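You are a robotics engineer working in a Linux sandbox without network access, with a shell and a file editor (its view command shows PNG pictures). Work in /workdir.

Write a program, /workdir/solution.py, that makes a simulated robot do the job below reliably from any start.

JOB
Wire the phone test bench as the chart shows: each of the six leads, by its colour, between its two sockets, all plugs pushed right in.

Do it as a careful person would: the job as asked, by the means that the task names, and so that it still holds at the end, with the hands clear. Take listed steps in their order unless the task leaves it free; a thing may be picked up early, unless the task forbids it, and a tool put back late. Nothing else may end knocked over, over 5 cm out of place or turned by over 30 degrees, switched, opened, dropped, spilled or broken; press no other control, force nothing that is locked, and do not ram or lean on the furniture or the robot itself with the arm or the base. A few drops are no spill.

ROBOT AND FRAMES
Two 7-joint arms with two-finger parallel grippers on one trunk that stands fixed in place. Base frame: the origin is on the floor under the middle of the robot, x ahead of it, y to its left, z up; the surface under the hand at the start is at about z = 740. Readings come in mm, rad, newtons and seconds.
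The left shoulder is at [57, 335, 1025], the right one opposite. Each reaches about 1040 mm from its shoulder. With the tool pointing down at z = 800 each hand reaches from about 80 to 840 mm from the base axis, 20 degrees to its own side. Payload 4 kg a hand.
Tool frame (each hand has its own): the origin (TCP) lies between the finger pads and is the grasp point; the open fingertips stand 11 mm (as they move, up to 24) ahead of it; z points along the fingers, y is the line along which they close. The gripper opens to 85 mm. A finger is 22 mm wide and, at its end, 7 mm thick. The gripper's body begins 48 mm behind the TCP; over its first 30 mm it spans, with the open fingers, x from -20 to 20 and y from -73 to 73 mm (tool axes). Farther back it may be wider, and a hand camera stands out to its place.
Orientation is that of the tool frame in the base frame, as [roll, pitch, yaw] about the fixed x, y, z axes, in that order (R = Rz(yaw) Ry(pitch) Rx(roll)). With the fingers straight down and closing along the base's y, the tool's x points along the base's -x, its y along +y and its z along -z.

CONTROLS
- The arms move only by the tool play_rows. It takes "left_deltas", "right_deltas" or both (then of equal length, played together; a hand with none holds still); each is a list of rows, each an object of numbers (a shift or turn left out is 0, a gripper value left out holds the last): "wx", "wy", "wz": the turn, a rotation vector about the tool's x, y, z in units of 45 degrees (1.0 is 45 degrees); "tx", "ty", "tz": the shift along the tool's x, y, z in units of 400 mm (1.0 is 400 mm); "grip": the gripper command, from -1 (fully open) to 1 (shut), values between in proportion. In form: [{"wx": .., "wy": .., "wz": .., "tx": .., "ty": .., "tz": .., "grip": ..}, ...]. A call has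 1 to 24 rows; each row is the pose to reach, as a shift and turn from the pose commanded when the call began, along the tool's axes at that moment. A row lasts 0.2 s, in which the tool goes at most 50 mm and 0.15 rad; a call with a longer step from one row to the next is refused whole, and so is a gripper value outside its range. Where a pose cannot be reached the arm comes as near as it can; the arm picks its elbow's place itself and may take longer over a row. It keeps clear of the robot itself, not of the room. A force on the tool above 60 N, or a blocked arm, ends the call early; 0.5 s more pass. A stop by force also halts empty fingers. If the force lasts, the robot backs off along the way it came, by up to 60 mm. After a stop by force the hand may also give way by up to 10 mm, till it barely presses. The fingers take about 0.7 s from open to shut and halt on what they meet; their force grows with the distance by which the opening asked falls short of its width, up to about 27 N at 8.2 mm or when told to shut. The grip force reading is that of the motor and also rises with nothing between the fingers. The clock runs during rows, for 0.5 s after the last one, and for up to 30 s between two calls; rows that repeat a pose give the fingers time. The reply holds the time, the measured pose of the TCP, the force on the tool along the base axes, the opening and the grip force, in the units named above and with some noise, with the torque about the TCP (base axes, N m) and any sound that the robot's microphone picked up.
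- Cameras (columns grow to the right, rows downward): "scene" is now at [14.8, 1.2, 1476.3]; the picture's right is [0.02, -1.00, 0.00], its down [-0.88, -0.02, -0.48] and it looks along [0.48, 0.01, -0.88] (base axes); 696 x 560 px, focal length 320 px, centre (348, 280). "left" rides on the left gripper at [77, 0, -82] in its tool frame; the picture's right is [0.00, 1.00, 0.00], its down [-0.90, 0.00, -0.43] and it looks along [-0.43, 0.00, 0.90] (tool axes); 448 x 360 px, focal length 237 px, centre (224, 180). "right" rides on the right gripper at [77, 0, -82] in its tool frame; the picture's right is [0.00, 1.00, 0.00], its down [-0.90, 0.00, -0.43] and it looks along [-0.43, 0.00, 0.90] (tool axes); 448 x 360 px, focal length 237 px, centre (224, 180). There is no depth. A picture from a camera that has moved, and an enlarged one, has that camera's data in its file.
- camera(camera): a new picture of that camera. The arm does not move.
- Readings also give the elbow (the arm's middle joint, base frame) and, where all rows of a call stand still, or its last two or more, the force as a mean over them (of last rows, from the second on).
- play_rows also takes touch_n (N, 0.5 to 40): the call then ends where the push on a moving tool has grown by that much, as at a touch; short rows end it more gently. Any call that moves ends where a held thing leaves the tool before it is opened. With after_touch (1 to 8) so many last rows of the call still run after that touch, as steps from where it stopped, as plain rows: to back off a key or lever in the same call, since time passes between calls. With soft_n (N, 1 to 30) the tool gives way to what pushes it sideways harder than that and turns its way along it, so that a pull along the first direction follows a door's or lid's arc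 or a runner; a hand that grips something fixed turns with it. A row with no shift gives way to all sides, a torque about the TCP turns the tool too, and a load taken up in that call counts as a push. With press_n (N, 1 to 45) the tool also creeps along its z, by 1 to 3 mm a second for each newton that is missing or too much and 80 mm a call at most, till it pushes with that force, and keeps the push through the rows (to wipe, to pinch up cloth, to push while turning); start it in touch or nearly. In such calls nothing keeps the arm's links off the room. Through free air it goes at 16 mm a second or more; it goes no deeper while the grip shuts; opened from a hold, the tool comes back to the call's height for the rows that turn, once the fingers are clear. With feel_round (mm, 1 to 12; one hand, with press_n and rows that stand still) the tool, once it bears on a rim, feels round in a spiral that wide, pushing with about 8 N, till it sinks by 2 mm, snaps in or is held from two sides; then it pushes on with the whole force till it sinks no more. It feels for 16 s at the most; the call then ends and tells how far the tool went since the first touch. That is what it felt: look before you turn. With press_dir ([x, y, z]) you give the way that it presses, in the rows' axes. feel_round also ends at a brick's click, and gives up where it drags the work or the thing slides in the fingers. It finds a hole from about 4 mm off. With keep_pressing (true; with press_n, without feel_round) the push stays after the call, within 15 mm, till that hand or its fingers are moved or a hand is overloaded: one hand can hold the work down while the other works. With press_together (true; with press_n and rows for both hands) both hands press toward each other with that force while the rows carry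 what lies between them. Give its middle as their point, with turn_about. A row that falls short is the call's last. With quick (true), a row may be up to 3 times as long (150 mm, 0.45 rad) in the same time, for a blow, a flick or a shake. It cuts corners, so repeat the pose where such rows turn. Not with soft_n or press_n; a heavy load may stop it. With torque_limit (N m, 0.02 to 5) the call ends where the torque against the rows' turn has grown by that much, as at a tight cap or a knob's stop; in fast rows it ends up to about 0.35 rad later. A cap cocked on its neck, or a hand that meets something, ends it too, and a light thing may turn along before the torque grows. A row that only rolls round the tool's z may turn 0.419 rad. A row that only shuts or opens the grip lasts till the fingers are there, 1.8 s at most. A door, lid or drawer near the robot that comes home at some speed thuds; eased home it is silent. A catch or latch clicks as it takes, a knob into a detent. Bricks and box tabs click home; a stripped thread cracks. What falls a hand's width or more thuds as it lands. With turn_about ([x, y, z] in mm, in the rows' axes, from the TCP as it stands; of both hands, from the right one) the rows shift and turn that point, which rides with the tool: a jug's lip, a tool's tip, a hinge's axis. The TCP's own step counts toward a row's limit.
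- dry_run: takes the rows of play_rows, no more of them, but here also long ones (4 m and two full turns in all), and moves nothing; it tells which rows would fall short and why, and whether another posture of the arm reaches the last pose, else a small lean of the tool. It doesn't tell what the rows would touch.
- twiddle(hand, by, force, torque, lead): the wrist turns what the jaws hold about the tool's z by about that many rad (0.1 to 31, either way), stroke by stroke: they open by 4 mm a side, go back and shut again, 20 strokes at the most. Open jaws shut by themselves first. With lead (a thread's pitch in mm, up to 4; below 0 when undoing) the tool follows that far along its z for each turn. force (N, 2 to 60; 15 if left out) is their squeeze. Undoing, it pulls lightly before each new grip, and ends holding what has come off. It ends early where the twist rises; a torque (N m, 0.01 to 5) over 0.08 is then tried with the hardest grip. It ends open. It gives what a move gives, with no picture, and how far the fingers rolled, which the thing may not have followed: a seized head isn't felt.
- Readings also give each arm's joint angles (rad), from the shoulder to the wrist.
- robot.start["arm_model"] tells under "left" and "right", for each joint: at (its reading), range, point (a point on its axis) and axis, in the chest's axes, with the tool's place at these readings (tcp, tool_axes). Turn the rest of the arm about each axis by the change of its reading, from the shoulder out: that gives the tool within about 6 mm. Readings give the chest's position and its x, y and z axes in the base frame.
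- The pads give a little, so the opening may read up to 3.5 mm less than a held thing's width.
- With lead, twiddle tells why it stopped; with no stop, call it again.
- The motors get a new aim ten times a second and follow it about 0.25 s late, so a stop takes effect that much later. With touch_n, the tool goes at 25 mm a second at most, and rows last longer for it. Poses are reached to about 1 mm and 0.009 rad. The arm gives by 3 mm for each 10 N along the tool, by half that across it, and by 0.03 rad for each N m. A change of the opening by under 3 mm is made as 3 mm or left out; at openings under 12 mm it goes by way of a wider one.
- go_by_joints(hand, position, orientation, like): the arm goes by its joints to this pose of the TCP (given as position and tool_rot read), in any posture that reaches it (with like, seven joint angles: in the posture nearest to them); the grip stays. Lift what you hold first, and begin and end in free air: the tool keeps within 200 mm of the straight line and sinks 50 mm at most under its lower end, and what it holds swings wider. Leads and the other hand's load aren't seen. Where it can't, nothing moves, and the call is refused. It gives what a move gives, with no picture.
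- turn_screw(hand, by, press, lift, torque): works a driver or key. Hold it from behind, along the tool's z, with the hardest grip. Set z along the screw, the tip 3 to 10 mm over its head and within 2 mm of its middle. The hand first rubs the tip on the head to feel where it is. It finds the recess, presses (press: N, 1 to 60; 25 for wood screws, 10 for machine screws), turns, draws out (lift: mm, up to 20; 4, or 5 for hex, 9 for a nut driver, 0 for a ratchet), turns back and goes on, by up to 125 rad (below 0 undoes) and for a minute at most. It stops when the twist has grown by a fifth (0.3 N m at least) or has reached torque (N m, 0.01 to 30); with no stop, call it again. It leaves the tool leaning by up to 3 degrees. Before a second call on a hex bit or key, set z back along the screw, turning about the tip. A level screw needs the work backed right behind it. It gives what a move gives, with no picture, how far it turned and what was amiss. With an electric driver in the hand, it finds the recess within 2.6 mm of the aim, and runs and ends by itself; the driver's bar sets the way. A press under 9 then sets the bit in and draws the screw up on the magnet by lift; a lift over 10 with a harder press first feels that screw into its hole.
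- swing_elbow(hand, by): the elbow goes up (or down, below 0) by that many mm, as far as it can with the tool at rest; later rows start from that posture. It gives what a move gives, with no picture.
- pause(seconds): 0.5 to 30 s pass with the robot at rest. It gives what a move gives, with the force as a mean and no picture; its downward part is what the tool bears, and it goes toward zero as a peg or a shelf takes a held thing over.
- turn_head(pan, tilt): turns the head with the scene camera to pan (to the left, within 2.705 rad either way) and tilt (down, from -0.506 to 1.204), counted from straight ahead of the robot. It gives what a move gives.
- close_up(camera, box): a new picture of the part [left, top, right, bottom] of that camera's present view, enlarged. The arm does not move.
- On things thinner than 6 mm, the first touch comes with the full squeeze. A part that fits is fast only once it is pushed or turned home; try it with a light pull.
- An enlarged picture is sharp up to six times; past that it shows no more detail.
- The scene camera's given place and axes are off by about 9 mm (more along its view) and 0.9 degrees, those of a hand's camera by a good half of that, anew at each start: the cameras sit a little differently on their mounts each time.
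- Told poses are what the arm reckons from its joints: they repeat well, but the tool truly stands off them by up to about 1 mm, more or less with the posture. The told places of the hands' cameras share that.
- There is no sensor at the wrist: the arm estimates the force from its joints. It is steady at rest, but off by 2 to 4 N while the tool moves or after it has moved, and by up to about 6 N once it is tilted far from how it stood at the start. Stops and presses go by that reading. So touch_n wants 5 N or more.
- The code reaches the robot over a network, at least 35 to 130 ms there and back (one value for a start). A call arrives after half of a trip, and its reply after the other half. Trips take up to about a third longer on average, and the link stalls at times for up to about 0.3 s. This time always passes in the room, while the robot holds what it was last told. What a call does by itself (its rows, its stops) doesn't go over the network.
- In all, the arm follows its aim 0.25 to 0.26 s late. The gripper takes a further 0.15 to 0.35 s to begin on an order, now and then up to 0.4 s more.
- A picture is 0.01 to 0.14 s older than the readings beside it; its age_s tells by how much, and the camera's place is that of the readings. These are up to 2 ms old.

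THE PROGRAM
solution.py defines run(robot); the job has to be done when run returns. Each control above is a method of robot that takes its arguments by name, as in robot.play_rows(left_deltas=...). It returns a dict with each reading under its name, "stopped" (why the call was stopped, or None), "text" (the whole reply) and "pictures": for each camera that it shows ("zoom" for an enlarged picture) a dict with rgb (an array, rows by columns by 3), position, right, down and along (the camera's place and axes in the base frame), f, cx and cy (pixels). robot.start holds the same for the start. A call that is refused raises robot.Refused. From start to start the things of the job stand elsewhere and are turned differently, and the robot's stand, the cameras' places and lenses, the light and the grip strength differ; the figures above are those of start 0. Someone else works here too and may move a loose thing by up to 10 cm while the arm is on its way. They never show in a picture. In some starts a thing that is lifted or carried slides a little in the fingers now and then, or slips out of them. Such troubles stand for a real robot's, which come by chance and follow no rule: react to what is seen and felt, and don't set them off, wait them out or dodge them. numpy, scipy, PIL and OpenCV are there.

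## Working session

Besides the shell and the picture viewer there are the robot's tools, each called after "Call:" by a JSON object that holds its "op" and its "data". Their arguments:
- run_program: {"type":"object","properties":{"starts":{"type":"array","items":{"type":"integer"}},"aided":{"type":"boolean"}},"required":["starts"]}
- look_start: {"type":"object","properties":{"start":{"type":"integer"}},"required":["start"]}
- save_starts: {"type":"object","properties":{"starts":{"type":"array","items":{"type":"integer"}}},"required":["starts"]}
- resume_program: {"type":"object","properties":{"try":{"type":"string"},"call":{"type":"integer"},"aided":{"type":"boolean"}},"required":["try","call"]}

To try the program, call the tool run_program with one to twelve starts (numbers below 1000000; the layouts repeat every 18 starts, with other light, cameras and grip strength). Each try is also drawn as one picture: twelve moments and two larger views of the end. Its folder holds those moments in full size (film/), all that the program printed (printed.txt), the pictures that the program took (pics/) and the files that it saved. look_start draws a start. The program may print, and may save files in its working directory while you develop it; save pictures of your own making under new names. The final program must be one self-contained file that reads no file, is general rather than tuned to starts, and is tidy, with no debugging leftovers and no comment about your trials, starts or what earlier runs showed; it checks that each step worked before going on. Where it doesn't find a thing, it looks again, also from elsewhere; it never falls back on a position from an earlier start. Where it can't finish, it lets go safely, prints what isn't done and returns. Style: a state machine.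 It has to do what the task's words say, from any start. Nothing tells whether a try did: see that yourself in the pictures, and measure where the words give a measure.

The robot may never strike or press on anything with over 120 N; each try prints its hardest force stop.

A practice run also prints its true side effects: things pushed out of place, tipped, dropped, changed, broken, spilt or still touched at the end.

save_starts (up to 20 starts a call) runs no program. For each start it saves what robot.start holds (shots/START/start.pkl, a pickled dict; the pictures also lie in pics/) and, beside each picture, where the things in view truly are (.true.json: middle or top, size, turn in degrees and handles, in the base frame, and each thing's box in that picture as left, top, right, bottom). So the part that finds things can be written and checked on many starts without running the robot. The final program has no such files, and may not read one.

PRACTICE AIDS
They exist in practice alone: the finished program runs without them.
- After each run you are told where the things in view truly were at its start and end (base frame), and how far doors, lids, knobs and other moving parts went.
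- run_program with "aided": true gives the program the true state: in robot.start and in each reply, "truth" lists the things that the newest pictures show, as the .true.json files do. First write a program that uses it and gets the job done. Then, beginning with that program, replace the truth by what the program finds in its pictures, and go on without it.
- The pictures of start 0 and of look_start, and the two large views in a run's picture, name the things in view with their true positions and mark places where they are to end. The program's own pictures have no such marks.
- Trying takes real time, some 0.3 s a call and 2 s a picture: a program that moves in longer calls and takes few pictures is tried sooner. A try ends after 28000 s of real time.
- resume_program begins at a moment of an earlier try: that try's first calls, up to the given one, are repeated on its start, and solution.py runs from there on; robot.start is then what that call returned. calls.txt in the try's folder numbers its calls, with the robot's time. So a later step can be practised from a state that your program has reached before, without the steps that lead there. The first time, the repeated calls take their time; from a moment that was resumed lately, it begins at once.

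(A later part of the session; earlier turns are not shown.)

```bash
cd /workdir/dev; cat src/10_base.py src/20_arm.py
```

```text
"""Wire the phone test bench: six leads, twelve plugs, one plug at a time.

The sockets face up and the plugs lie flat.  A plug is therefore taken by its
sides with the hand leaning back over its cord, turned upright, and pushed in
with the hand leaning the other way.  Lengths are in mm, in the base frame
unless a name says otherwise.
"""
from collections import Counter, namedtuple
from itertools import product

import cv2
import numpy as np
from scipy import ndimage, sparse
from scipy.optimize import least_squares
from scipy.sparse.csgraph import dijkstra
from scipy.spatial.transform import Rotation

# ---------------------------------------------------------------- the equipment

X, Y, Z = np.eye(3)
TABLE_Z = 740.0

# A plug's frame: origin in the middle of the body's front face, x towards the
# tip, y across its width, z through its thickness.
Shape = namedtuple("Shape", "length width height bevel pin pin_width pin_height")
SHAPES = {
    "banana": Shape(27.9, 11.0, 11.0, 1.8, 16.0, 3.8, 3.8),
    "usb_a": Shape(25.9, 16.0, 8.9, 1.2, 8.8, 12.2, 4.6),
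    "usb_c": Shape(25.9, 13.0, 8.9, 1.2, 6.8, 8.6, 2.6),
}
NECK = 9.0   # the length of the sleeve between a plug's body and its cord

# The bench's frame: origin on the table under the row of sockets, y along the row.
Socket = namedtuple("Socket", "kind y z")
SOCKETS = {
    "earth point": Socket("banana", 335.0, 30.0),
    "supply earth": Socket("banana", 245.0, 64.0),
    "supply minus": Socket("banana", 207.0, 64.0),
    "supply plus": Socket("banana", 169.0, 64.0),
    "supply usb": Socket("usb_a", 128.0, 64.0),
    "meter in": Socket("banana", 39.0, 46.0),
    "meter out": Socket("banana", -9.0, 46.0),
    "tester in": Socket("usb_a", -94.0, 31.5),
    "tester out": Socket("usb_a", -136.0, 31.5),
    "phone plus": Socket("banana", -223.0, 33.0),
    "phone minus": Socket("banana", -265.0, 33.0),
    "phone usb": Socket("usb_c", -319.0, 33.0),
}
Case = namedtuple("Case", "right left back height paint")
CASES = [
    Case(308, 362, 45, 30, (70, 130, 85)),
    Case(104, 266, 125, 64, (205, 205, 195)),
    Case(-32, 62, 105, 46, (70, 70, 72)),
    Case(-156, -75, 65, 32, (100, 80, 160)),
    Case(-352, -198, 125, 33, (120, 125, 132)),
]
CASE_FRONT = -17.0
TABLE_EDGE = -265.0
TABLE_PAINT = (185, 152, 108)

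# The wiring chart: each lead's two sockets, and the length of its cord.
Lead = namedtuple("Lead", "sockets length")
CHART = {
    "green": Lead(("earth point", "supply earth"), 250.0),
    "red": Lead(("supply plus", "meter in"), 270.0),
    "white": Lead(("supply usb", "tester in"), 345.0),
    "yellow": Lead(("meter out", "phone plus"), 355.0),
    "blue": Lead(("tester out", "phone usb"), 315.0),
    "black": Lead(("supply minus", "phone minus"), 590.0),
}
COLOUR_OF = {socket: colour for colour, lead in CHART.items() for socket in lead.sockets}


class Trouble(Exception):
    """A step did not work; the state machine decides how to go on."""


# --------------------------------------------------------------------- geometry

def unit(v):
    v = np.asarray(v, float)
    return v / (np.linalg.norm(v, axis=-1, keepdims=True) + 1e-12)


def turn(axis, degrees):
    return Rotation.from_rotvec(np.radians(degrees) * unit(axis)).as_matrix()


def heading_of(direction):
    return np.degrees(np.arctan2(direction[1], direction[0]))


def axes_from(x, z):
    """Right-handed axes with this x, and z as near to the given one as can be."""
    x = unit(x)
    y = unit(np.cross(z, x))
    return np.column_stack([x, y, np.cross(x, y)])


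def rotation_vector(matrix):
    v = np.stack([matrix[..., 2, 1] - matrix[..., 1, 2], matrix[..., 0, 2] - matrix[..., 2, 0],
                  matrix[..., 1, 0] - matrix[..., 0, 1]], -1)
    cosine = np.trace(matrix, axis1=-2, axis2=-1) - 1
    return unit(v) * np.arctan2(np.linalg.norm(v, axis=-1), cosine)[..., None]


class Pose:
    """A position p and axes R."""

    def __init__(self, p, R):
        self.p, self.R = np.asarray(p, float), np.asarray(R, float)

    def __matmul__(self, other):
        return Pose(self.p + self.R @ other.p, self.R @ other.R)

    def __add__(self, shift):
        return Pose(self.p + shift, self.R)

    def __sub__(self, shift):
        return Pose(self.p - shift, self.R)

    def inverse(self):
        return Pose(-self.R.T @ self.p, self.R.T)

    def at(self, *points):
        """Where a point, given as x, y, z, or an array of points of this frame is."""
        return self.p + np.asarray(points if len(points) == 3 else points[0], float) @ self.R.T

    def steps_to(self, other, stride, swing):
        """Evenly spaced poses up to the other one, or that many if swing is None."""
        twist = Rotation.from_matrix(self.R.T @ other.R).as_rotvec()
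        count = stride if swing is None else int(np.ceil(max(
            np.linalg.norm(other.p - self.p) / stride, np.linalg.norm(twist) / swing, 1e-3)))
        shares = np.arange(1, count + 1) / count
        turns = Rotation.from_rotvec(shares[:, None] * twist).as_matrix()
        return [Pose(self.p + s * (other.p - self.p), self.R @ T) for s, T in zip(shares, turns)]


DOWN = axes_from(-X, -Z)


# --------------------------------------------------------------------- pictures

class Picture:
    """A picture with its camera's pose, which can be set right by a calibration."""

    def __init__(self, data, error=np.zeros(6)):
        self.data = data
        self.rgb = np.asarray(data["rgb"])[..., :3]
        self.focal, self.centre = data["f"], np.array([data["cx"], data["cy"]])
        self.size = np.array(self.rgb.shape[1::-1])
        axes = np.column_stack([data["right"], data["down"], data["along"]])
        self.told = Pose(data["position"], Rotation.from_matrix(axes).as_matrix())
        self.pose = self.told @ Pose(error[:3], Rotation.from_rotvec(error[3:]).as_matrix())

    def project(self, points):
        local = (np.asarray(points, float) - self.pose.p) @ self.pose.R
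        return self.focal * local[..., :2] / np.maximum(local[..., 2:], 1.0) + self.centre

    def shows(self, points, border=0.0):
        pixels = self.project(points)
        return np.all((pixels > border) & (pixels < self.size - border), axis=-1)

    def mm_per_pixel(self, point):
        return (point - self.pose.p) @ self.pose.R[:, 2] / self.focal

    def sample(self, points, image=None):
        """The image's values where a two-dimensional array of points appears."""
        return sample(self.rgb if image is None else image, self.project(points))


def sample(image, pixels):
    where = (pixels - 0.5).astype(np.float32)
    return cv2.remap(image, where, None, cv2.INTER_LINEAR, borderMode=cv2.BORDER_REPLICATE)


def level_grid(corner, size, step):
    """Points of a level rectangle; the first index runs along x, the second along y."""
    xs, ys = np.arange(0, size[0] + 1e-6, step), np.arange(0, size[1] + 1e-6, step)
    return corner + xs[:, None, None] * X + ys[None, :, None] * Y


def edge_field(image, blur, floor):
    """Each pixel's edge direction as (cos 2a, sin 2a), of length near 1 on a clear edge."""
    smooth = cv2.GaussianBlur(np.sqrt(image.astype(np.float32)), (0, 0), blur)
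    down, right = np.gradient(smooth, axis=(0, 1))
    field = np.stack([(right ** 2 - down ** 2).sum(-1), (2 * right * down).sum(-1)], -1)
    return field / (np.linalg.norm(field, axis=-1, keepdims=True) + floor)


class Cameras:
    """Takes pictures and keeps what is known of each camera's mounting error."""

    def __init__(self, robot):
        self.robot = robot
        self.error = {name: np.zeros(6) for name in ("scene", "left", "right")}
        self.gain = {name: np.ones(3) for name in self.error}

    def whole(self, name):
        return Picture(self.robot.camera(camera=name)["pictures"][name], self.error[name])

    def enlarge(self, name, view, points):
        """A close-up of the part of that camera's present view that holds the points."""
        pixels = view.project(points)
        low, high = pixels.min(0), pixels.max(0)
        half = view.size * np.clip(np.max((high - low) / view.size), 1 / 6, 1) / 2
        middle = np.clip((low + high) / 2, half, view.size - half)
        box = [round(float(v), 1) for v in np.r_[middle - half, middle + half]]
        return Picture(self.robot.close_up(camera=name, box=box)["pictures"]["zoom"], self.error[name])


def cube_round(point, half):
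    return point + np.array(list(product((-1, 1), repeat=3))) * half


# ------------------------------------------------------------- arms and the room

FINGER_END = 23.5     # how far the nearly shut fingertips stand ahead of the TCP
FINGER_HALF = 11.0    # half a finger's width
OPENING = 14.0        # how much wider than a plug the fingers come down
PARKING = np.array([-1.1, 0.3, -0.6, 1.4, 0.17, 1.5, 1.3])   # out of the head camera's way
JOINT_ROOM = np.array([1.0, 1.0, 1.0, 2.5, 1.0, 1.5, 1.0])   # weights of the joints' margins


def hand_balls(gap):
    """Balls (x, y, z, radius) in the tool frame that cover the hand; the fingertips first."""
    half = gap / 2
    fingers = [(7, half + 4, 19.5, 4), (6, half + 7, 10, 6.5), (6, half + 7, -5, 7),
               (6, half + 11, -22, 10), (4, half + 25, -27, 10), (5, half / 2 + 42, -46, 13),
               (4, half / 4 + 55, -66, 12)]
    balls = [(sx * x, sy * y, z, r) for x, y, z, r in fingers for sx in (-1, 1) for sy in (-1, 1)]
    for side in (-1, 1):
        balls += [(0, 20 * side, -66, 22), (-44, 9 * side, -92, 14), (-44, 9 * side, -110, 14),
                  (56, 24 * side, -152, 28)]
    balls += [(0, 0, -95, 34), (0, 0, -125, 39), (0, 0, -165, 41), (0, 0, -210, 46), (0, 0, -255, 48),
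              (81, 0, -98, 19), (55, 0, -113, 11)]
    return np.array(balls, float)


class Chain:
    """An arm's kinematics, for one posture or for an array of them."""

    def __init__(self, start, name):
        model = start["arm_model"][name]
        chest = Pose(start["chest position"], np.array(start["chest axes"]).T)
        self.rest, self.limits = np.array(model["at"]), np.array(model["range"])
        self.points, self.axes = chest.at(model["point"]), unit(np.array(model["axis"]) @ chest.R.T)
        self.tool = chest @ Pose(model["tcp"], Rotation.from_matrix(np.array(model["tool_axes"]).T).as_matrix())
        self.cross = np.array([np.cross(axis, -np.eye(3)) for axis in self.axes])

    def forward(self, q):
        """The tool's position and axes, and each joint's point and axis."""
        change = (np.asarray(q, float) - self.rest)[..., None, None]
        turns = np.eye(3) + np.sin(change) * self.cross + (1 - np.cos(change)) * (self.cross @ self.cross)
        R = np.broadcast_to(np.eye(3), change.shape[:-3] + (3, 3))
        shift, points, axes = 0.0, [], []
        for i in range(7):
            points.append(R @ self.points[i] + shift)
            axes.append(R @ self.axes[i])
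            R = R @ turns[..., i, :, :]
            shift = points[-1] - R @ self.points[i]
        return R @ self.tool.p + shift, R @ self.tool.R, np.stack(points, -2), np.stack(axes, -2)

    def solve(self, q, p, R, rounds, bounded=False):
        """Least joint motion to a pose, as the arm does it: postures, and how far they miss."""
        for _ in range(rounds):
            at, axes_now, points, axes = self.forward(q)
            columns = np.concatenate([np.cross(axes, at[..., None, :] - points) / 300, axes], -1)
            miss = np.concatenate([(p - at) / 300, rotation_vector(R @ axes_now.swapaxes(-1, -2))], -1)
            normal = columns.swapaxes(-1, -2) @ columns + 5e-4 * np.eye(6)
            step = (columns @ np.linalg.solve(normal, miss[..., None]))[..., 0]
            q = q + step / np.maximum(1, 2 * np.abs(step).max(-1, keepdims=True))
            if bounded:
                q = np.clip(q, *self.limits.T)
        return q, np.linalg.norm(miss, axis=-1)

    def margin(self, q):
        """How far a posture is from the joints' ends and from a straight elbow (rad)."""
        room = np.minimum(q - self.limits[:, 0], self.limits[:, 1] - q) * JOINT_ROOM
        return np.minimum(room.min(-1), q[..., 3] - 0.3)

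    def balls(self, q):
        """Balls that cover the upper arm and the forearm."""
        points = self.forward(q)[2]
        shoulder, elbow, wrist = points[..., 1:2, :], points[..., 3:4, :], points[..., 5:6, :]
        shares = np.array([[0.35], [0.68], [1.0]])
        centres = np.concatenate([shoulder + shares * (elbow - shoulder), elbow + shares * (wrist - elbow)], -2)
        return centres, np.full(6, 58.0)


class Room:
    """What hands and arms have to keep clear of, as boxes (low corner, high corner)."""

    def __init__(self):
        self.boxes = np.array([[(-90, -90, 0), (90, 90, 1600)]], float)

    def furnish(self, origin, plugged):
        """Put in the instruments, the standing plugs, the chart and the next workplaces."""
        boxes = [[(CASE_FRONT, c.right, 0), (c.back, c.left, c.height)] for c in CASES]
        boxes += [[(78, 108, 0), (108, 166, 80)], [(40, -352, 0), (125, -198, 47)],
                  [(170, -1500, 0), (500, -620, 320)], [(150, 560, 0), (500, 1500, 320)],
                  [(TABLE_EDGE, 545, 0), (500, 1500, 50)], [(-90, 590, 0), (500, 1500, 230)],
                  [(-110, -1500, 0), (500, -600, 80)]]
        boxes += [[(125 + step, -310, 0), (500, 340, 50 + 1.75 * step)] for step in range(0, 150, 30)]
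        for name in plugged:
            socket = SOCKETS[name]
            boxes.append([(-6, socket.y - 8, 0), (6, socket.y + 8, socket.z + 42)])
        self.boxes = np.concatenate([self.boxes[:1], np.array(boxes, float) + origin])

    def clearance(self, centres, radii, table=True):
        """The least gap between the balls (last axis but one of centres) and the room."""
        flat = centres.reshape(-1, 3)
        low, high = flat.min(0) - radii.max() - 60, flat.max(0) + radii.max() + 60
        gaps = centres[..., 2] - TABLE_Z if table else np.full(centres.shape[:-1], 1e3)
        for box in self.boxes[np.all((self.boxes[:, 0] < high) & (self.boxes[:, 1] > low), axis=1)]:
            outside = np.maximum(np.maximum(box[0] - centres, centres - box[1]), 0)
            gaps = np.minimum(gaps, np.sqrt((outside ** 2).sum(-1)))
        return (gaps - radii).min(-1)

    def hand_clearance(self, p, R, gap):
        """The same for a hand at these poses; its fingers may come down to the table."""
        balls = hand_balls(gap)
        centres = p[..., None, :] + balls[:, :3] @ R.swapaxes(-1, -2)
        return np.minimum(self.clearance(centres[..., :12, :], balls[:12, 3], table=False),
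                          self.clearance(centres[..., 12:, :], balls[12:, 3]))


class Arm:
    """One arm: its readings, the pose last commanded, and its moves."""

    def __init__(self, robot, name, room, cameras):
        self.robot, self.name, self.room, self.cameras = robot, name, room, cameras
        self.side = 1 if name == "left" else -1
        self.chain = Chain(robot.start, name)
        self.reading = robot.start
        self.aim = self.pose
        self.first_picture = robot.start["pictures"][name]
        self.mount = self.pose.inverse() @ Picture(self.first_picture).told
        self.other = None
        self.parked = False
        self.snapped = False   # whether a plug has been heard to snap home

    @property
    def pose(self):
        rot = Rotation.from_euler("xyz", self.reading[self.name + "_tool_rot"])
        return Pose(self.reading[self.name + "_position"], rot.as_matrix())

    @property
    def joints(self):
        return np.array(self.reading[self.name + "_joint angles"])

    @property
    def gap(self):
        return self.reading[self.name + "_finger_gap"]

    @property
    def force(self):
        return np.array(self.reading[self.name + "_wrist_force"])

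    def play(self, poses, gap=None, **options):
        """Go through the poses, one a row; returns why the arm stopped short, or None."""
        for first in range(0, len(poses), 20):
            part, rows = poses[first:first + 20], []
            for pose in part:
                step = self.aim.inverse() @ pose
                values = np.r_[step.p / 400, Rotation.from_matrix(step.R).as_rotvec() / (np.pi / 4)]
                rows.append(dict(zip(("tx", "ty", "tz", "wx", "wy", "wz"), map(float, values))))
                if gap is not None:
                    rows[-1]["grip"] = float(np.clip(1 - gap / 42.5, -1, 1))
            self.reading = self.robot.play_rows(**{self.name + "_deltas": rows}, **options)
            self.parked = False
            self.snapped |= "snap" in str(self.reading.get("heard"))
            self.aim = self.pose if self.reading["stopped"] else part[-1]
            if self.reading["stopped"]:
                return self.reading["stopped"]
        return None

    def rows_through(self, stations, stride, swing):
        poses = [self.aim]
        for station in stations:
            poses += poses[-1].steps_to(station, stride, swing)
        return poses[1:]

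    def move(self, *stations, stride=30.0, swing=0.12, rest=1, gap=None, **options):
        """Move in straight lines through free air, and make sure of having arrived."""
        stop = self.play(self.rows_through(stations, stride, swing) + [stations[-1]] * rest, gap, **options)
        if stop or np.linalg.norm(self.pose.p - stations[-1].p) > 8:
            self.aim = self.pose
            raise Trouble(f"the {self.name} arm did not arrive: {stop or 'out of reach'}")

    def press(self, pose):
        """Aim at a pose just past a contact; the arm's own give makes the force."""
        self.play(self.rows_through([pose], 1.5, 0.03) + [pose] * 2)

    def set_gap(self, gap):
        self.play([self.aim], gap)

    def look(self, points):
        """A close-up of the points from the hand's camera, and the tool's pose in it."""
        camera = self.pose @ self.mount
        view = dict(self.first_picture, position=camera.p, **dict(zip(("right", "down", "along"), camera.R.T)))
        picture = self.cameras.enlarge(self.name, Picture(view, self.cameras.error[self.name]), points)
        return picture, picture.told @ self.mount.inverse()

    def body_clearance(self, q):
        """The least gap between the arm's links and the room or the other arm."""
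        centres, radii = self.chain.balls(q)
        p, R = self.chain.forward(q)[:2]
        hand = p[..., None, :] + np.array([[0, 0, -60.0], [0, 0, -170]]) @ R.swapaxes(-1, -2)
        others = np.vstack([self.other.chain.balls(self.other.joints)[0], self.other.chain.points[:2],
                            self.other.pose.at([(0, 0, -30), (0, 0, -160)])])
        apart = np.linalg.norm(np.concatenate([centres, hand], -2)[..., None, :] - others, axis=-1)
        return np.minimum(self.room.clearance(centres, radii), apart.min((-1, -2)) - 140)

    def postures(self, p, R, count):
        """Up to count elbow-up postures for each pose: the postures and their poses' indices."""
        rng = np.random.default_rng(count)
        seeds = rng.uniform([-1.2, 0.4, -1.7, 1.0, -2.6, -1.6, -2.6], [1.2, 1.4, 0.7, 2.3, 2.6, 1.6, 2.6],
                            (len(p) * count, 7))
        index = np.repeat(np.arange(len(p)), count)
        q, miss = self.chain.solve(seeds, p[index], R[index], 14, True)
        elbow = self.chain.forward(q)[2][:, 3]
        good = (miss < 2e-3) & (q[:, 1] > 0.15) & (np.abs(q[:, 2]) < 2.0) & (self.chain.margin(q) > 0.08)
        good &= (elbow[:, 2] > TABLE_Z + 270) & (elbow[:, 1] * self.side > 0)
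        return q[good], index[good]

    def swing_is_clear(self, start, end):
        """Whether going by the joints from one posture to another keeps off the room."""
        q = start + np.linspace(0, 1, 25)[:, None] * (end - start)
        p, R = self.chain.forward(q)[:2]
        hand, body = self.room.hand_clearance(p, R, 40.0), self.body_clearance(q)
        lowest = min(p[0, 2], p[-1, 2], TABLE_Z + 200) - 15
        return (hand.min() > min(hand[0], hand[-1], 30) - 8 and p[:, 2].min() > lowest
                and body.min() > min(body[0] - 2, 0))

    def swing(self, posture, depth=0):
        """Go by the joints, in several legs where the arm refuses a long one."""
        p, R = self.chain.forward(posture)[:2]
        angles = Rotation.from_matrix(R).as_euler("xyz")
        try:
            self.reading = self.robot.go_by_joints(hand=self.name, position=p.tolist(),
                                                   orientation=angles.tolist(), like=posture.tolist())
        except self.robot.Refused as refusal:
            if depth == 3:
                raise Trouble(f"the {self.name} arm refuses: {refusal}") from None
            self.swing((self.joints + posture) / 2, depth + 1)
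            self.swing(posture, depth + 1)
            return
        self.parked = False
        self.aim = self.pose if self.reading["stopped"] else Pose(p, R)
        if self.reading["stopped"]:
            raise Trouble(f"the {self.name} arm was stopped: {self.reading['stopped']}")

    def raised(self, posture):
        """The posture after lifting the hand to well above everything on the table."""
        p, R = self.chain.forward(posture)[:2]
        for height in np.linspace(p[2], max(p[2], TABLE_Z + 300), 6):
            higher, miss = self.chain.solve(posture, np.r_[p[:2], height], R, 4)
            if miss > 0.01 or self.chain.margin(higher) < 0.03 or self.body_clearance(higher) < 2:
                break
            posture = higher
        return posture

    def can_follow(self, poses, gap):
        """Whether the arm can go through the poses from where it is, with the hand off the room."""
        q = self.joints
        for pose in poses:
            q, miss = self.chain.solve(q, pose.p, pose.R, 3)
            if (miss > 0.01 or self.chain.margin(q) < 0.02 or self.body_clearance(q) < 0
                    or self.room.hand_clearance(pose.p, pose.R, gap) < 1):
                return False
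        return True

    def withdraw(self):
        """Draw the fingers out of any loop of cord, along their axis and feeling for a snag."""
        back = -self.aim.R[:, 2]
        for direction in (back, unit(back + Z), Z):
            goal = self.aim + 90 * direction
            if self.can_follow(self.aim.steps_to(goal, 4, None), self.gap):
                stop = self.play(self.rows_through([goal], 5, 0.1), touch_n=9)
                note('  withdraw', direction, stop, self.force)  #DBG
                if not stop:
                    return

    def travel(self, posture):
        """Go to a posture through free air, high over the cords, by the first way that is clear."""
        here, high_here, high_there = self.joints, self.raised(self.joints), self.raised(posture)
        low_here, low_there = (int(self.chain.forward(q)[0][2] < TABLE_Z + 170) for q in (here, posture))
        tucked = (high_here + high_there) / 2 - np.array([0, 0.45, 0, 0, 0, 0, 0])
        detours = tucked + np.random.default_rng(0).normal(size=(60, 7)) * np.linspace(0, 0.7, 60)[:, None]
        ways = [[high_here] * low_here + [high_there] * low_there, [high_here, high_there]]
        ways += [[high_here, q, high_there] for q in detours if self.chain.margin(q) > 0.05]
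        for way in ways:
            legs = [here] + way + [posture]
            if all(self.swing_is_clear(a, b) for a, b in zip(legs, legs[1:])):
                for leg in legs[1:]:
                    if np.abs(leg - self.joints).max() > 0.02:
                        self.swing(leg)
                return
        raise Trouble(f"no clear way for the {self.name} arm")

    def reach(self, pose):
        """Travel to a pose in the handiest posture; False if there is none."""
        q = self.postures(pose.p[None], pose.R[None], 60)[0]
        q = q[self.body_clearance(q) > 15] if len(q) else q
        if not len(q) or self.room.hand_clearance(pose.p, pose.R, 85.0) < 25:
            return False
        effort = np.abs(q - self.joints).max(1) - 2 * np.minimum(self.chain.margin(q), 0.3)
        try:
            self.travel(q[np.argmin(effort)])
        except Trouble:
            return False
        return True

    def park(self):
        if not self.parked:
            self.travel(PARKING)
            self.parked = True
```

```bash
cd /workdir/dev; cat src/30_bench.py src/45_table.py; cat dbg.py sm.py
```

```text
# -------------------------------------------------------------------- the bench

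def socket_outline(kind):
    """Points, normals and part numbers of a socket's collar and of its metal rim."""
    if kind == "banana":
        angles = np.arange(40) * np.pi / 20
        normals = np.tile(np.column_stack([np.cos(angles), np.sin(angles)]), (2, 1))
        return normals * np.repeat([8.45, 3.2], 40)[:, None], normals, np.repeat([0, 2], 40)
    rim = (3.5, 7.3) if kind == "usb_a" else (2.55, 5.45)
    points, normals, parts = [], [], []
    for (part, half), axis, sign in product(enumerate(((7.0, 11.3), rim)), (0, 1), (-1, 1)):
        along, across = np.eye(2)[1 - axis], sign * np.eye(2)[axis]
        for share in np.linspace(-0.8, 0.8, 10):
            points.append((across + share * along) * half)
            normals.append(across)
            parts.append(2 * part + axis)
    return np.array(points), np.array(normals), np.array(parts)


def socket_response(picture, place, kind, reach, step):
    """How well a socket's outline fits at each level shift of up to reach from the place."""
    points, normals, _ = socket_outline(kind)
    half = int(13 / step)
    margin = reach + half * step
    patch = picture.sample(level_grid(place - margin * (X + Y), (2 * margin, 2 * margin), step))
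    field = edge_field(patch, 1.1, 0.03)
    stamp = np.zeros((2 * half + 1, 2 * half + 1, 2), np.float32)
    cells = np.round(points / step).astype(int) + half
    doubled = np.column_stack([normals[:, 1] ** 2 - normals[:, 0] ** 2, 2 * normals[:, 0] * normals[:, 1]])
    np.add.at(stamp, (cells[:, 0], cells[:, 1]), doubled / len(points))
    return cv2.matchTemplate(field, stamp, cv2.TM_CCORR)


def centre_socket(picture, place, kind):
    """The exact middle of a socket that is nearly at the place, or None if it is not clear."""
    points, normals, parts = socket_outline(kind)
    image = cv2.GaussianBlur(picture.rgb.astype(np.float32), (0, 0), 0.7)
    offsets = np.linspace(-1.2, 1.2, 33)
    design = np.column_stack([normals, np.eye(4)[parts]])
    for _ in range(2):
        lines = np.pad(points[:, None] + normals[:, None] * offsets[:, None], ((0, 0), (0, 0), (0, 1)))
        change = np.diff(picture.sample(place + lines, image), axis=1)
        edges = np.where(parts[:, None] < 2, np.linalg.norm(change, axis=-1), np.maximum(-change[..., 2], 0))
        peaks = np.maximum(edges - 0.6 * edges.max(1, keepdims=True), 0) + 1e-9
        found = peaks @ (offsets[1:] + offsets[:-1]) / 2 / peaks.sum(1)
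        weights = np.ones(len(points))
        for _ in range(5):
            fit = np.linalg.lstsq(design * weights[:, None], found * weights, rcond=None)[0]
            weights = 1 / np.hypot(1, (found - design @ fit) / 0.12)
        place = place + np.r_[fit[:2], 0]
    return place if np.median(np.abs(found - design @ fit)) < 0.2 else None


class Bench:
    """Where the row of sockets is.  Sightings of it also calibrate the three cameras."""

    def __init__(self, cameras):
        self.cameras = cameras
        cameras.error = {name: np.zeros(6) for name in cameras.error}
        self.origin, self.yaw = None, 0.0
        self.offsets = np.zeros((len(SOCKETS), 3))
        self.sightings = []
        self.misfit = None

    def place(self, name):
        return self.places(self.origin, self.yaw, self.offsets)[list(SOCKETS).index(name)]

    @staticmethod
    def places(origin, yaw, offsets):
        layout = np.array([(0, socket.y, socket.z) for socket in SOCKETS.values()])
        return origin + (layout + offsets) @ turn(Z, yaw).T

    def find_roughly(self, picture):
        """Match the instruments' colours in a view from the head."""
        step, corner, inset = 3.0, np.array([300.0, -650, TABLE_Z + 35]), np.array([70.0, 400, 35])
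        view = picture.sample(level_grid(corner, (650, 1300), step)).astype(np.float32)
        model = level_grid(-inset, (170, 810), step)
        paint = np.broadcast_to(np.float32(TABLE_PAINT), model.shape).copy()
        for case in CASES:
            paint[(model[..., 0] > CASE_FRONT - 15) & (model[..., 0] < case.back)
                  & (model[..., 1] > case.right) & (model[..., 1] < case.left)] = case.paint

        def hues(image):
            logs = np.log(image + 10)
            return logs - 0.7 * logs.mean(-1, keepdims=True)

        match = cv2.matchTemplate(hues(view), hues(paint), cv2.TM_CCOEFF_NORMED)
        cell = np.unravel_index(match.argmax(), match.shape)
        if match.max() < 0.4:
            raise Trouble("the bench is not in view")
        self.origin = corner + np.r_[np.array(cell) * step, 0] + inset * (1, 1, -1)

    def sight(self, camera, picture, reach):
        """Find the sockets in a picture, first all together, then each by itself."""
        step = 0.4
        names = [name for name in SOCKETS if picture.shows(cube_round(self.place(name), (11, 13, 0))).all()]
        if len(names) < 2:
            return 0
        maps = [socket_response(picture, self.place(n), SOCKETS[n].kind, reach, step) for n in names]
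        loose = [ndimage.maximum_filter(m, 13) for m in maps]
        spread = np.array([SOCKETS[name].y for name in names])
        spread = (spread - spread.mean()) / max(np.ptp(spread), 1) / step
        best = None
        for stretch, slant in product((0, -6, 6, -12, 12, -18, 18), (0, -6, 6, -12, 12)):
            shifts = np.round(np.outer(spread, (slant, stretch))).astype(int)
            total = sum(ndimage.shift(m, -s, order=0) for m, s in zip(loose, shifts))
            total = ndimage.uniform_filter(total, 7)
            if best is None or total.max() > best[0]:
                best = total.max(), np.array(np.unravel_index(total.argmax(), total.shape)) + shifts
        count = 0
        for name, response, cell in zip(names, maps, best[1]):
            low = np.clip(cell - 10, 0, len(response) - 1)
            window = response[low[0]:low[0] + 21, low[1]:low[1] + 21]
            peak = low + np.unravel_index(window.argmax(), window.shape)
            place = centre_socket(picture, self.place(name) + np.r_[peak * step - reach, 0], SOCKETS[name].kind)
            if window.max() > 0.4 and place is not None:
                self.sightings.append((camera, list(SOCKETS).index(name), picture, picture.project(place)))
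                count += 1
        if count:
            self.adjust()
        return count

    def adjust(self):
        """Fit the cameras' errors and the sockets' places to all sightings."""
        names = list(self.cameras.error)
        camera = np.array([names.index(s[0]) for s in self.sightings])
        socket = np.array([s[1] for s in self.sightings])
        p, R = (np.array([getattr(s[2].told, part) for s in self.sightings]) for part in "pR")
        seen = np.array([(s[3] - s[2].centre) / s[2].focal for s in self.sightings])
        spread = np.array([[7, 7, 14, 0.012, 0.012, 0.012]] + [[4, 4, 9, 0.007, 0.007, 0.007]] * 2)
        noise = np.where(camera == 0, 0.5, 0.25)[:, None]

        def misses(values):
            errors = values[:18].reshape(3, 6) * spread
            points = self.places(values[18:21], values[21], values[22:].reshape(-1, 3))[socket]
            local = np.einsum("nij,ni->nj", R, points - p) - errors[camera, :3]
            local = Rotation.from_rotvec(-errors[camera, 3:]).apply(local)
            return local[:, :2] - seen * local[:, 2:]

        def residuals(values):
            scaled = misses(values) / noise
            return np.r_[(scaled / (1 + (scaled / 3) ** 2) ** 0.25).ravel(), values[:18],
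                         (values[20] - TABLE_Z) / 3, values[21] / 2, values[22:] / 0.3]

        errors = np.array([self.cameras.error[name] for name in names]) / spread
        values = least_squares(residuals, np.r_[errors.ravel(), self.origin, self.yaw, self.offsets.ravel()],
                               method="lm").x
        self.cameras.error = dict(zip(names, values[:18].reshape(3, 6) * spread))
        self.origin, self.yaw, self.offsets = values[18:21], values[21], values[22:].reshape(-1, 3)
        self.misfit = float(np.percentile(np.linalg.norm(misses(values), axis=1), 80))

    def survey_from_head(self):
        whole = self.cameras.whole("scene")
        self.find_roughly(whole)
        seen = 0
        for middle in (210, -210, 0):
            view = Picture(whole.data, self.cameras.error["scene"])
            picture = self.cameras.enlarge("scene", view, cube_round(self.origin + (0, middle, 45), (40, 165, 20)))
            seen += self.sight("scene", picture, 22)
        if seen < 6:
            raise Trouble("the head's camera does not find the sockets")

    def survey_from_hand(self, arm):
        """Look at the sockets with the wrist turned in several ways, one view of each group."""
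        groups = [[(210, 0, 0, 240), (170, 0, -12, 240), (130, -15, -20, 240)],
                  [(150, 55, -5, 230), (190, 45, -15, 230), (110, 30, -25, 230)],
                  [(-70, 0, -35, 230), (0, -25, -35, 230), (60, 0, -35, 230), (100, 0, -20, 230)],
                  [(90, -60, -10, 290), (150, -50, -15, 290), (40, -45, -25, 290)],
                  [(-190, -35, -30, 240), (-130, -45, -35, 260), (-60, -40, -30, 260), (30, -20, -15, 240)]]
        good_views = 0
        for group in groups:
            for along, yaw, pitch, distance in group:
                target = self.origin + (0, along * arm.side, 50)
                axes = turn(Z, yaw * arm.side) @ turn(Y, pitch) @ DOWN @ arm.mount.R
                if arm.reach(Pose(target - distance * axes[:, 2], axes) @ arm.mount.inverse()):
                    arm.play([arm.aim] * 2)
                    picture = arm.look(cube_round(target, (20, 105, 15)))[0]
                    good_views += self.sight(arm.name, picture, 14 if good_views else 34) >= 2
                    break
        if good_views < 3 or self.misfit > 1.0:
            raise Trouble(f"the {arm.name} camera does not find the sockets")


# ------------------------------------------------------- the table seen from above

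Plug = namedtuple("Plug", "colour kind pose score")
PLAN_CORNER, PLAN_SIZE = np.array([TABLE_EDGE + 2, -600, 6]), (480, 1160)


def plug_stamp(outlines, colour):
    """Weights that add up to 1 on a plug whose body, tip and neck have these corners."""
    cells = np.moveaxis(np.mgrid[-35:36, -35:36], 0, -1)
    body, tip, neck = (beyond_hull(cells, corners) for corners in outlines)
    around = (body > 0) & (body < 4) & (tip > 0) & (neck > 0)
    body, tip, neck = body < -0.5, (tip < 0) & (body > 0), (neck < -0.5) & (body > 0)
    metal = 0.0 if colour == "white" else -0.2
    return np.float32(sum(weight * area / max(area.sum(), 1)
                          for weight, area in ((0.8, body), (0.2, neck), (-0.8, around), (metal, tip))))


class Table:
    """A plan of the table from the head's camera, 1 mm to the cell, with the leads on it."""

    def __init__(self, cameras, bench):
        self.cameras, self.bench = cameras, bench
        self.first = None
        self.corner = self.eye = self.likeness = None

    def look(self, camera="scene"):
        """Make a new plan.  A hand's camera gives only the open table that it sees past its fingers."""
        self.corner = self.bench.origin + PLAN_CORNER
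        grid = level_grid(self.corner, PLAN_SIZE, 1.0)
        whole = self.cameras.whole(camera)
        self.eye, plan = whole.pose.p, whole.sample(grid)
        for along in (350, -380, 0):
            picture = self.cameras.enlarge(camera, whole, cube_round(self.bench.origin + (-75, along, 10), (215, 200, 0)))
            shown = picture.shows(grid, 3)
            plan[shown] = picture.sample(grid)[shown]
        x, y, _ = np.moveaxis(grid - self.bench.origin, -1, 0)
        seen = (x < CASE_FRONT - 3) & (np.abs(y) < 490) & whole.shows(grid)
        if camera != "scene":
            seen &= whole.project(grid)[..., 1] < 0.58 * whole.size[1]
        self.cameras.gain[camera] = TABLE_PAINT / np.median(plan[seen], axis=0)
        plan = cv2.GaussianBlur(plan * np.float32(self.cameras.gain[camera]), (0, 0), 0.6)
        if self.first is None:
            self.first = plan
        if camera == "scene":
            seen |= cv2.GaussianBlur(np.abs(np.log((plan + 10) / (self.first + 10))).max(-1), (0, 0), 1) > 0.2
        self.likeness = {colour: likeness * seen for colour, likeness in likenesses(plan, np.ones(3)).items()}

    def cell(self, points):
        """Where in the plan points appear, as (row, column)."""
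        rays = np.asarray(points, float) - self.eye
        return (self.eye + rays * (self.corner[2] - self.eye[2]) / rays[..., 2:] - self.corner)[..., :2]

    def point(self, cell, height):
        """The point at this height over the table that appears in a cell."""
        ray = self.corner + np.r_[cell, 0] - self.eye
        return self.eye + ray * (self.bench.origin[2] + height - self.eye[2]) / ray[2]

    def values(self, image, points):
        return ndimage.map_coordinates(image, np.moveaxis(self.cell(points), -1, 0), order=1)

    def clutter(self, colour, frame, xs, half_width):
        """How many square mm of other leads lie in a strip along a frame's x."""
        zone = frame.at([(x, y, 0) for x in range(*xs) for y in np.arange(-half_width, half_width)])
        return sum(np.maximum(2 * self.values(likeness, zone) - 1, 0).sum()
                   for other, likeness in self.likeness.items() if other != colour)

    def floor_beside(self, plug):
        """How low the fingertips may come beside a plug without catching another lead's cord."""
        half_width = (SHAPES[plug.kind].width + OPENING) / 2 + 9
        crowded = self.clutter(plug.colour, plug.pose - 3 * Z, (-27, -9), half_width) > 8
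        return self.bench.origin[2] + (4.4 if crowded else 0.8)

    def resting_point(self, cell, half_height):
        """The same for something that lies on an instrument, if that is seen there, or on the table."""
        for case in CASES:
            x, y, _ = self.point(cell, case.height + half_height) - self.bench.origin
            if CASE_FRONT < x < case.back and case.right < y < case.left:
                return self.point(cell, case.height + half_height)
        return self.point(cell, half_height)

    def loose_plugs(self, colour, plugged):
        """The plugs of a lead that are in none of its sockets, as far as they are seen."""
        likeness = self.likeness[colour].copy()
        kinds = [SOCKETS[name].kind for name in CHART[colour].sockets if name not in plugged]
        for name in set(CHART[colour].sockets) & set(plugged):
            ends = self.cell(self.bench.place(name) + np.outer((0, 32), Z))[:, ::-1].astype(int)
            cv2.line(likeness, tuple(ends[0]), tuple(ends[1]), 0, 26)
        padded = np.pad(likeness, 48)
        blobs = cv2.GaussianBlur(likeness, (0, 0), 3.5)
        spots = []
        for _ in range(5):
            row, column = np.unravel_index(blobs.argmax(), blobs.shape)
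            if blobs.max() < 0.4:
                break
            cv2.circle(blobs, (int(column), int(row)), 24, 0, -1)
            patch = padded[row:row + 97, column:column + 97]
            spots.append({kind: self.match_plug(patch, np.array([row, column]), colour, kind) for kind in set(kinds)})
        best, best_total = [], 0
        for choice in product(range(len(spots) + 1), repeat=len(kinds)):
            plugs = [spots[i][kind] for i, kind in zip(choice, kinds) if i < len(spots) and spots[i][kind].score > 0.4]
            total = sum(plug.score for plug in plugs)
            if total > best_total and (len(plugs) < 2 or np.linalg.norm(plugs[0].pose.p - plugs[1].pose.p) > 10):
                best, best_total = plugs, total
        return best

    def match_plug(self, patch, cell, colour, kind):
        shape, parts, best = SHAPES[kind], plug_parts(kind), None
        middle = self.resting_point(cell, shape.height / 2)
        for heading in range(0, 360, 5):
            axes = turn(Z, heading)
            pose = Pose(middle + shape.length / 2 * axes[:, 0], axes)
            stamp = plug_stamp([self.cell(pose.at(part)) - cell for part in parts], colour)
            match = cv2.matchTemplate(patch, stamp, cv2.TM_CCORR)
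            if best is None or match.max() > best.score:
                shift = np.r_[np.unravel_index(match.argmax(), match.shape), 13] - 13
                best = Plug(colour, kind, pose + shift, float(match.max()))
        return best

    def cord_pieces(self, colour):
        """Frames, with x along the cord, at which a lead lies straight on the open table."""
        likeness = self.likeness[colour][:int(CASE_FRONT - TABLE_EDGE) - 15].astype(np.float32)
        ridge = cv2.GaussianBlur(likeness, (0, 0), 1.5)
        field = cv2.GaussianBlur(edge_field(np.dstack([100 * likeness ** 2] * 3), 1.5, 0.3), (0, 0), 5)
        found = (ridge > 0.5) & (ridge == ndimage.maximum_filter(ridge, 7)) & (np.linalg.norm(field, axis=-1) > 0.45)
        return [Pose(self.point(cell, 2.0), turn(Z, -heading_of(field[tuple(cell)]) / 2)) for cell in np.argwhere(found)]

    def trace(self, colour, ends):
        """The cells of a lead's cord between two points, in steps of 2 mm."""
        cost = 1 / (0.03 + cv2.GaussianBlur(self.likeness[colour], (0, 0), 1.0)[::2, ::2] ** 2)
        number = np.arange(cost.size).reshape(cost.shape)
        here = number[1:-1, 1:-1].ravel()
        ways = [(0, 1), (1, 0), (1, 1), (1, -1)]
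        there = np.concatenate([here + rows * cost.shape[1] + columns for rows, columns in ways])
        here, lengths = np.tile(here, 4), np.repeat(np.linalg.norm(ways, axis=1), len(here))
        graph = sparse.csr_matrix((lengths * (cost.flat[here] + cost.flat[there]), (here, there)), (cost.size,) * 2)
        first, last = (number[tuple(np.clip(cell // 2, 1, np.array(cost.shape) - 2).astype(int))]
                       for cell in self.cell(ends))
        before = dijkstra(graph, directed=False, indices=last, return_predecessors=True)[1]
        path = [first]
        while path[-1] != last:
            path.append(before[path[-1]])
        return 2 * np.column_stack(np.unravel_index(path, cost.shape))

    def lies_on(self, upper, lower, cords):
        """Whether one lead's cord or plug is seen across the cord of another."""
        cells = cords[lower]
        cells = np.vstack([cells, (cells[1:] + cells[:-1]) // 2])
        hidden = cells[self.likeness[upper][tuple(cells.T)] > self.likeness[lower][tuple(cells.T)] + 0.4]
        return bool(np.any(np.linalg.norm(hidden[:, None] - cords[upper], axis=-1) < 8))


# ---- development only
import pickle as _pickle, time as _time, traceback as _tb
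np.set_printoptions(precision=2, suppress=True, linewidth=200)
class Logged:
    def __init__(s, robot):
        s._r = robot; s.start = robot.start; s.Refused = robot.Refused; s.log = []; s.clock = 0; s.t0=_time.time()
    def __getattr__(s, name):
        f = getattr(s._r, name)
        def call(**k):
            try: r = f(**k)
            except s.Refused as e:
                s.log.append((name, k, 'REFUSED ' + str(e))); print('   refused', name, e); raise
            s.clock = r.get('clock', s.clock)
            rr = dict(r)
            if 'pictures' in rr:
                rr['pictures'] = {c: dict(p, rgb=cv2.imencode('.png', np.asarray(p['rgb']))[1]) for c, p in rr['pictures'].items()}
            s.log.append((name, k, rr))
            if r.get('stopped'): print('   stopped', len(s.log), name, r['stopped'])
            return r
        return call
    def save(s, **extra):
        _pickle.dump(dict(start=s.start, log=s.log, **extra), open('log.pkl', 'wb'))
import builtins as _b
_logf = open('notes.txt', 'w')
def note(*a): _b.print(*a, file=_logf); _logf.flush()
def rel(a,b):
    d=a.inverse()@b; return np.r_[d.p,np.degrees(rotation_vector(d.R))]
def print(*a): note('PRINT',*a)
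def run(robot):
    robot=Logged(robot); job=None
    try:
        job=Job(robot); job.run(job.survey); note('END',len(job.plugged),robot.clock,round(_time.time()-robot.t0),'cpu',round(_time.process_time()))
    except Exception: note(_tb.format_exc())
    finally:
        robot.save(origin=job.bench.origin,error=job.cameras.error,yaw=job.bench.yaw,offsets=job.bench.offsets,gain=job.cameras.gain)
# compact summary of runs: python3 sm.py 012 [-b]   (-b: only episodes that are not plain)
import sys,glob,re
brief='-b' in sys.argv
for d in sorted(glob.glob(f'/workdir/runs/{sys.argv[1]}*')):
    print('#',d.split('/')[-1]); out=''; seated=[]; odd=False; plain=0; last=''
    def flush():
        global plain
        if out and (odd or not brief): print(out)
        elif out: plain+=1
    for l in open(d+'/notes.txt'):
        w=l.split(); v=re.findall(r'-?\d+\.?\d*',l)
        if l.startswith('=='):
            flush(); np_=0; pk=0; odd=False; last=''
            if w[1] in('tug','unplug','doubt'): out=l.strip()[3:]; odd=True
            else: out=f'{w[1][:3]} {w[2][:3]}.{w[3][:4]} {w[4][0]}{w[5]} c{w[6]} ({float(v[2]):.0f},{float(v[3]):.0f},{v[5]}) @{w[-2]}'+(' HI' if 'floor 4' in l else '')
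        elif l.startswith('  fine'):
            out+=f' f{v[6]}'+(f' z{v[2]}' if float(v[2])>7 else '')+(f' pi{v[3]}/{v[-1]}' if abs(float(v[3]))>0.06 else '')
        elif l.startswith('  hold'):
            if abs(float(v[0]))>1.5: out+=f' h{float(v[0]):.1f}/{v[6][1:]}'; odd|=abs(float(v[0]))>2.5
        elif l.startswith('  socket') and float(v[3])<0.6: out+=f' s{v[3][1:]}'
        elif l.startswith('  rim') and abs(float(v[0]))>1: out+=f' rim{float(v[0]):.1f}'; odd|=abs(float(v[0]))>2
        elif l.startswith('  lay'): out+=f' LAY({float(v[0]):.0f},{float(v[1]):.0f};{v[3]},{v[4]})'; odd=True
        elif l.startswith(('  tilt','  replanned','  search','  pinched','  regrip','  twist','  flipped')): out+=' '+' '.join(w[:4]); odd=True
        elif l.startswith('  poke'):
            np_+=1
        elif l.startswith('  found'): out+=f' p{np_}({v[2]})'; odd|=np_>5
        elif l.startswith('  push'):
            if last: out+=last; last=''
            pk=max(pk,float(v[6])); lp=f' P{-float(v[1]):.1f}/{pk:.0f}N'+('' if w[-1]=='True' else '?'); out=re.sub(r' P[-\d.]+/\d+N\??$','',out)+lp; odd|=pk>26
        elif l.startswith('  seated'): seated.append(f'{w[1][:3]}.{w[2][:3]} {w[3]}/{w[4][1:]}')
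        elif l.startswith(('TROUBLE','END','Traceback','PRINT Not','PRINT there')) or 'Error' in l or 'stopped' in l or (l.startswith('  withdraw') and 'None' not in l):
            out+=' !'+(l.strip()[:110].replace('TROUBLE ','') if 'stopped' not in l and 'withdraw' not in l else 'wd' if 'withdraw' in l else 'stop@'+w[2]); odd=True
    flush()
    if seated: print('  seen:',', '.join(s for s in seated if not brief or abs(float(s.split()[1].split('/')[0]))>1.5 or float('0'+s.split('/')[1])<0.4))
```

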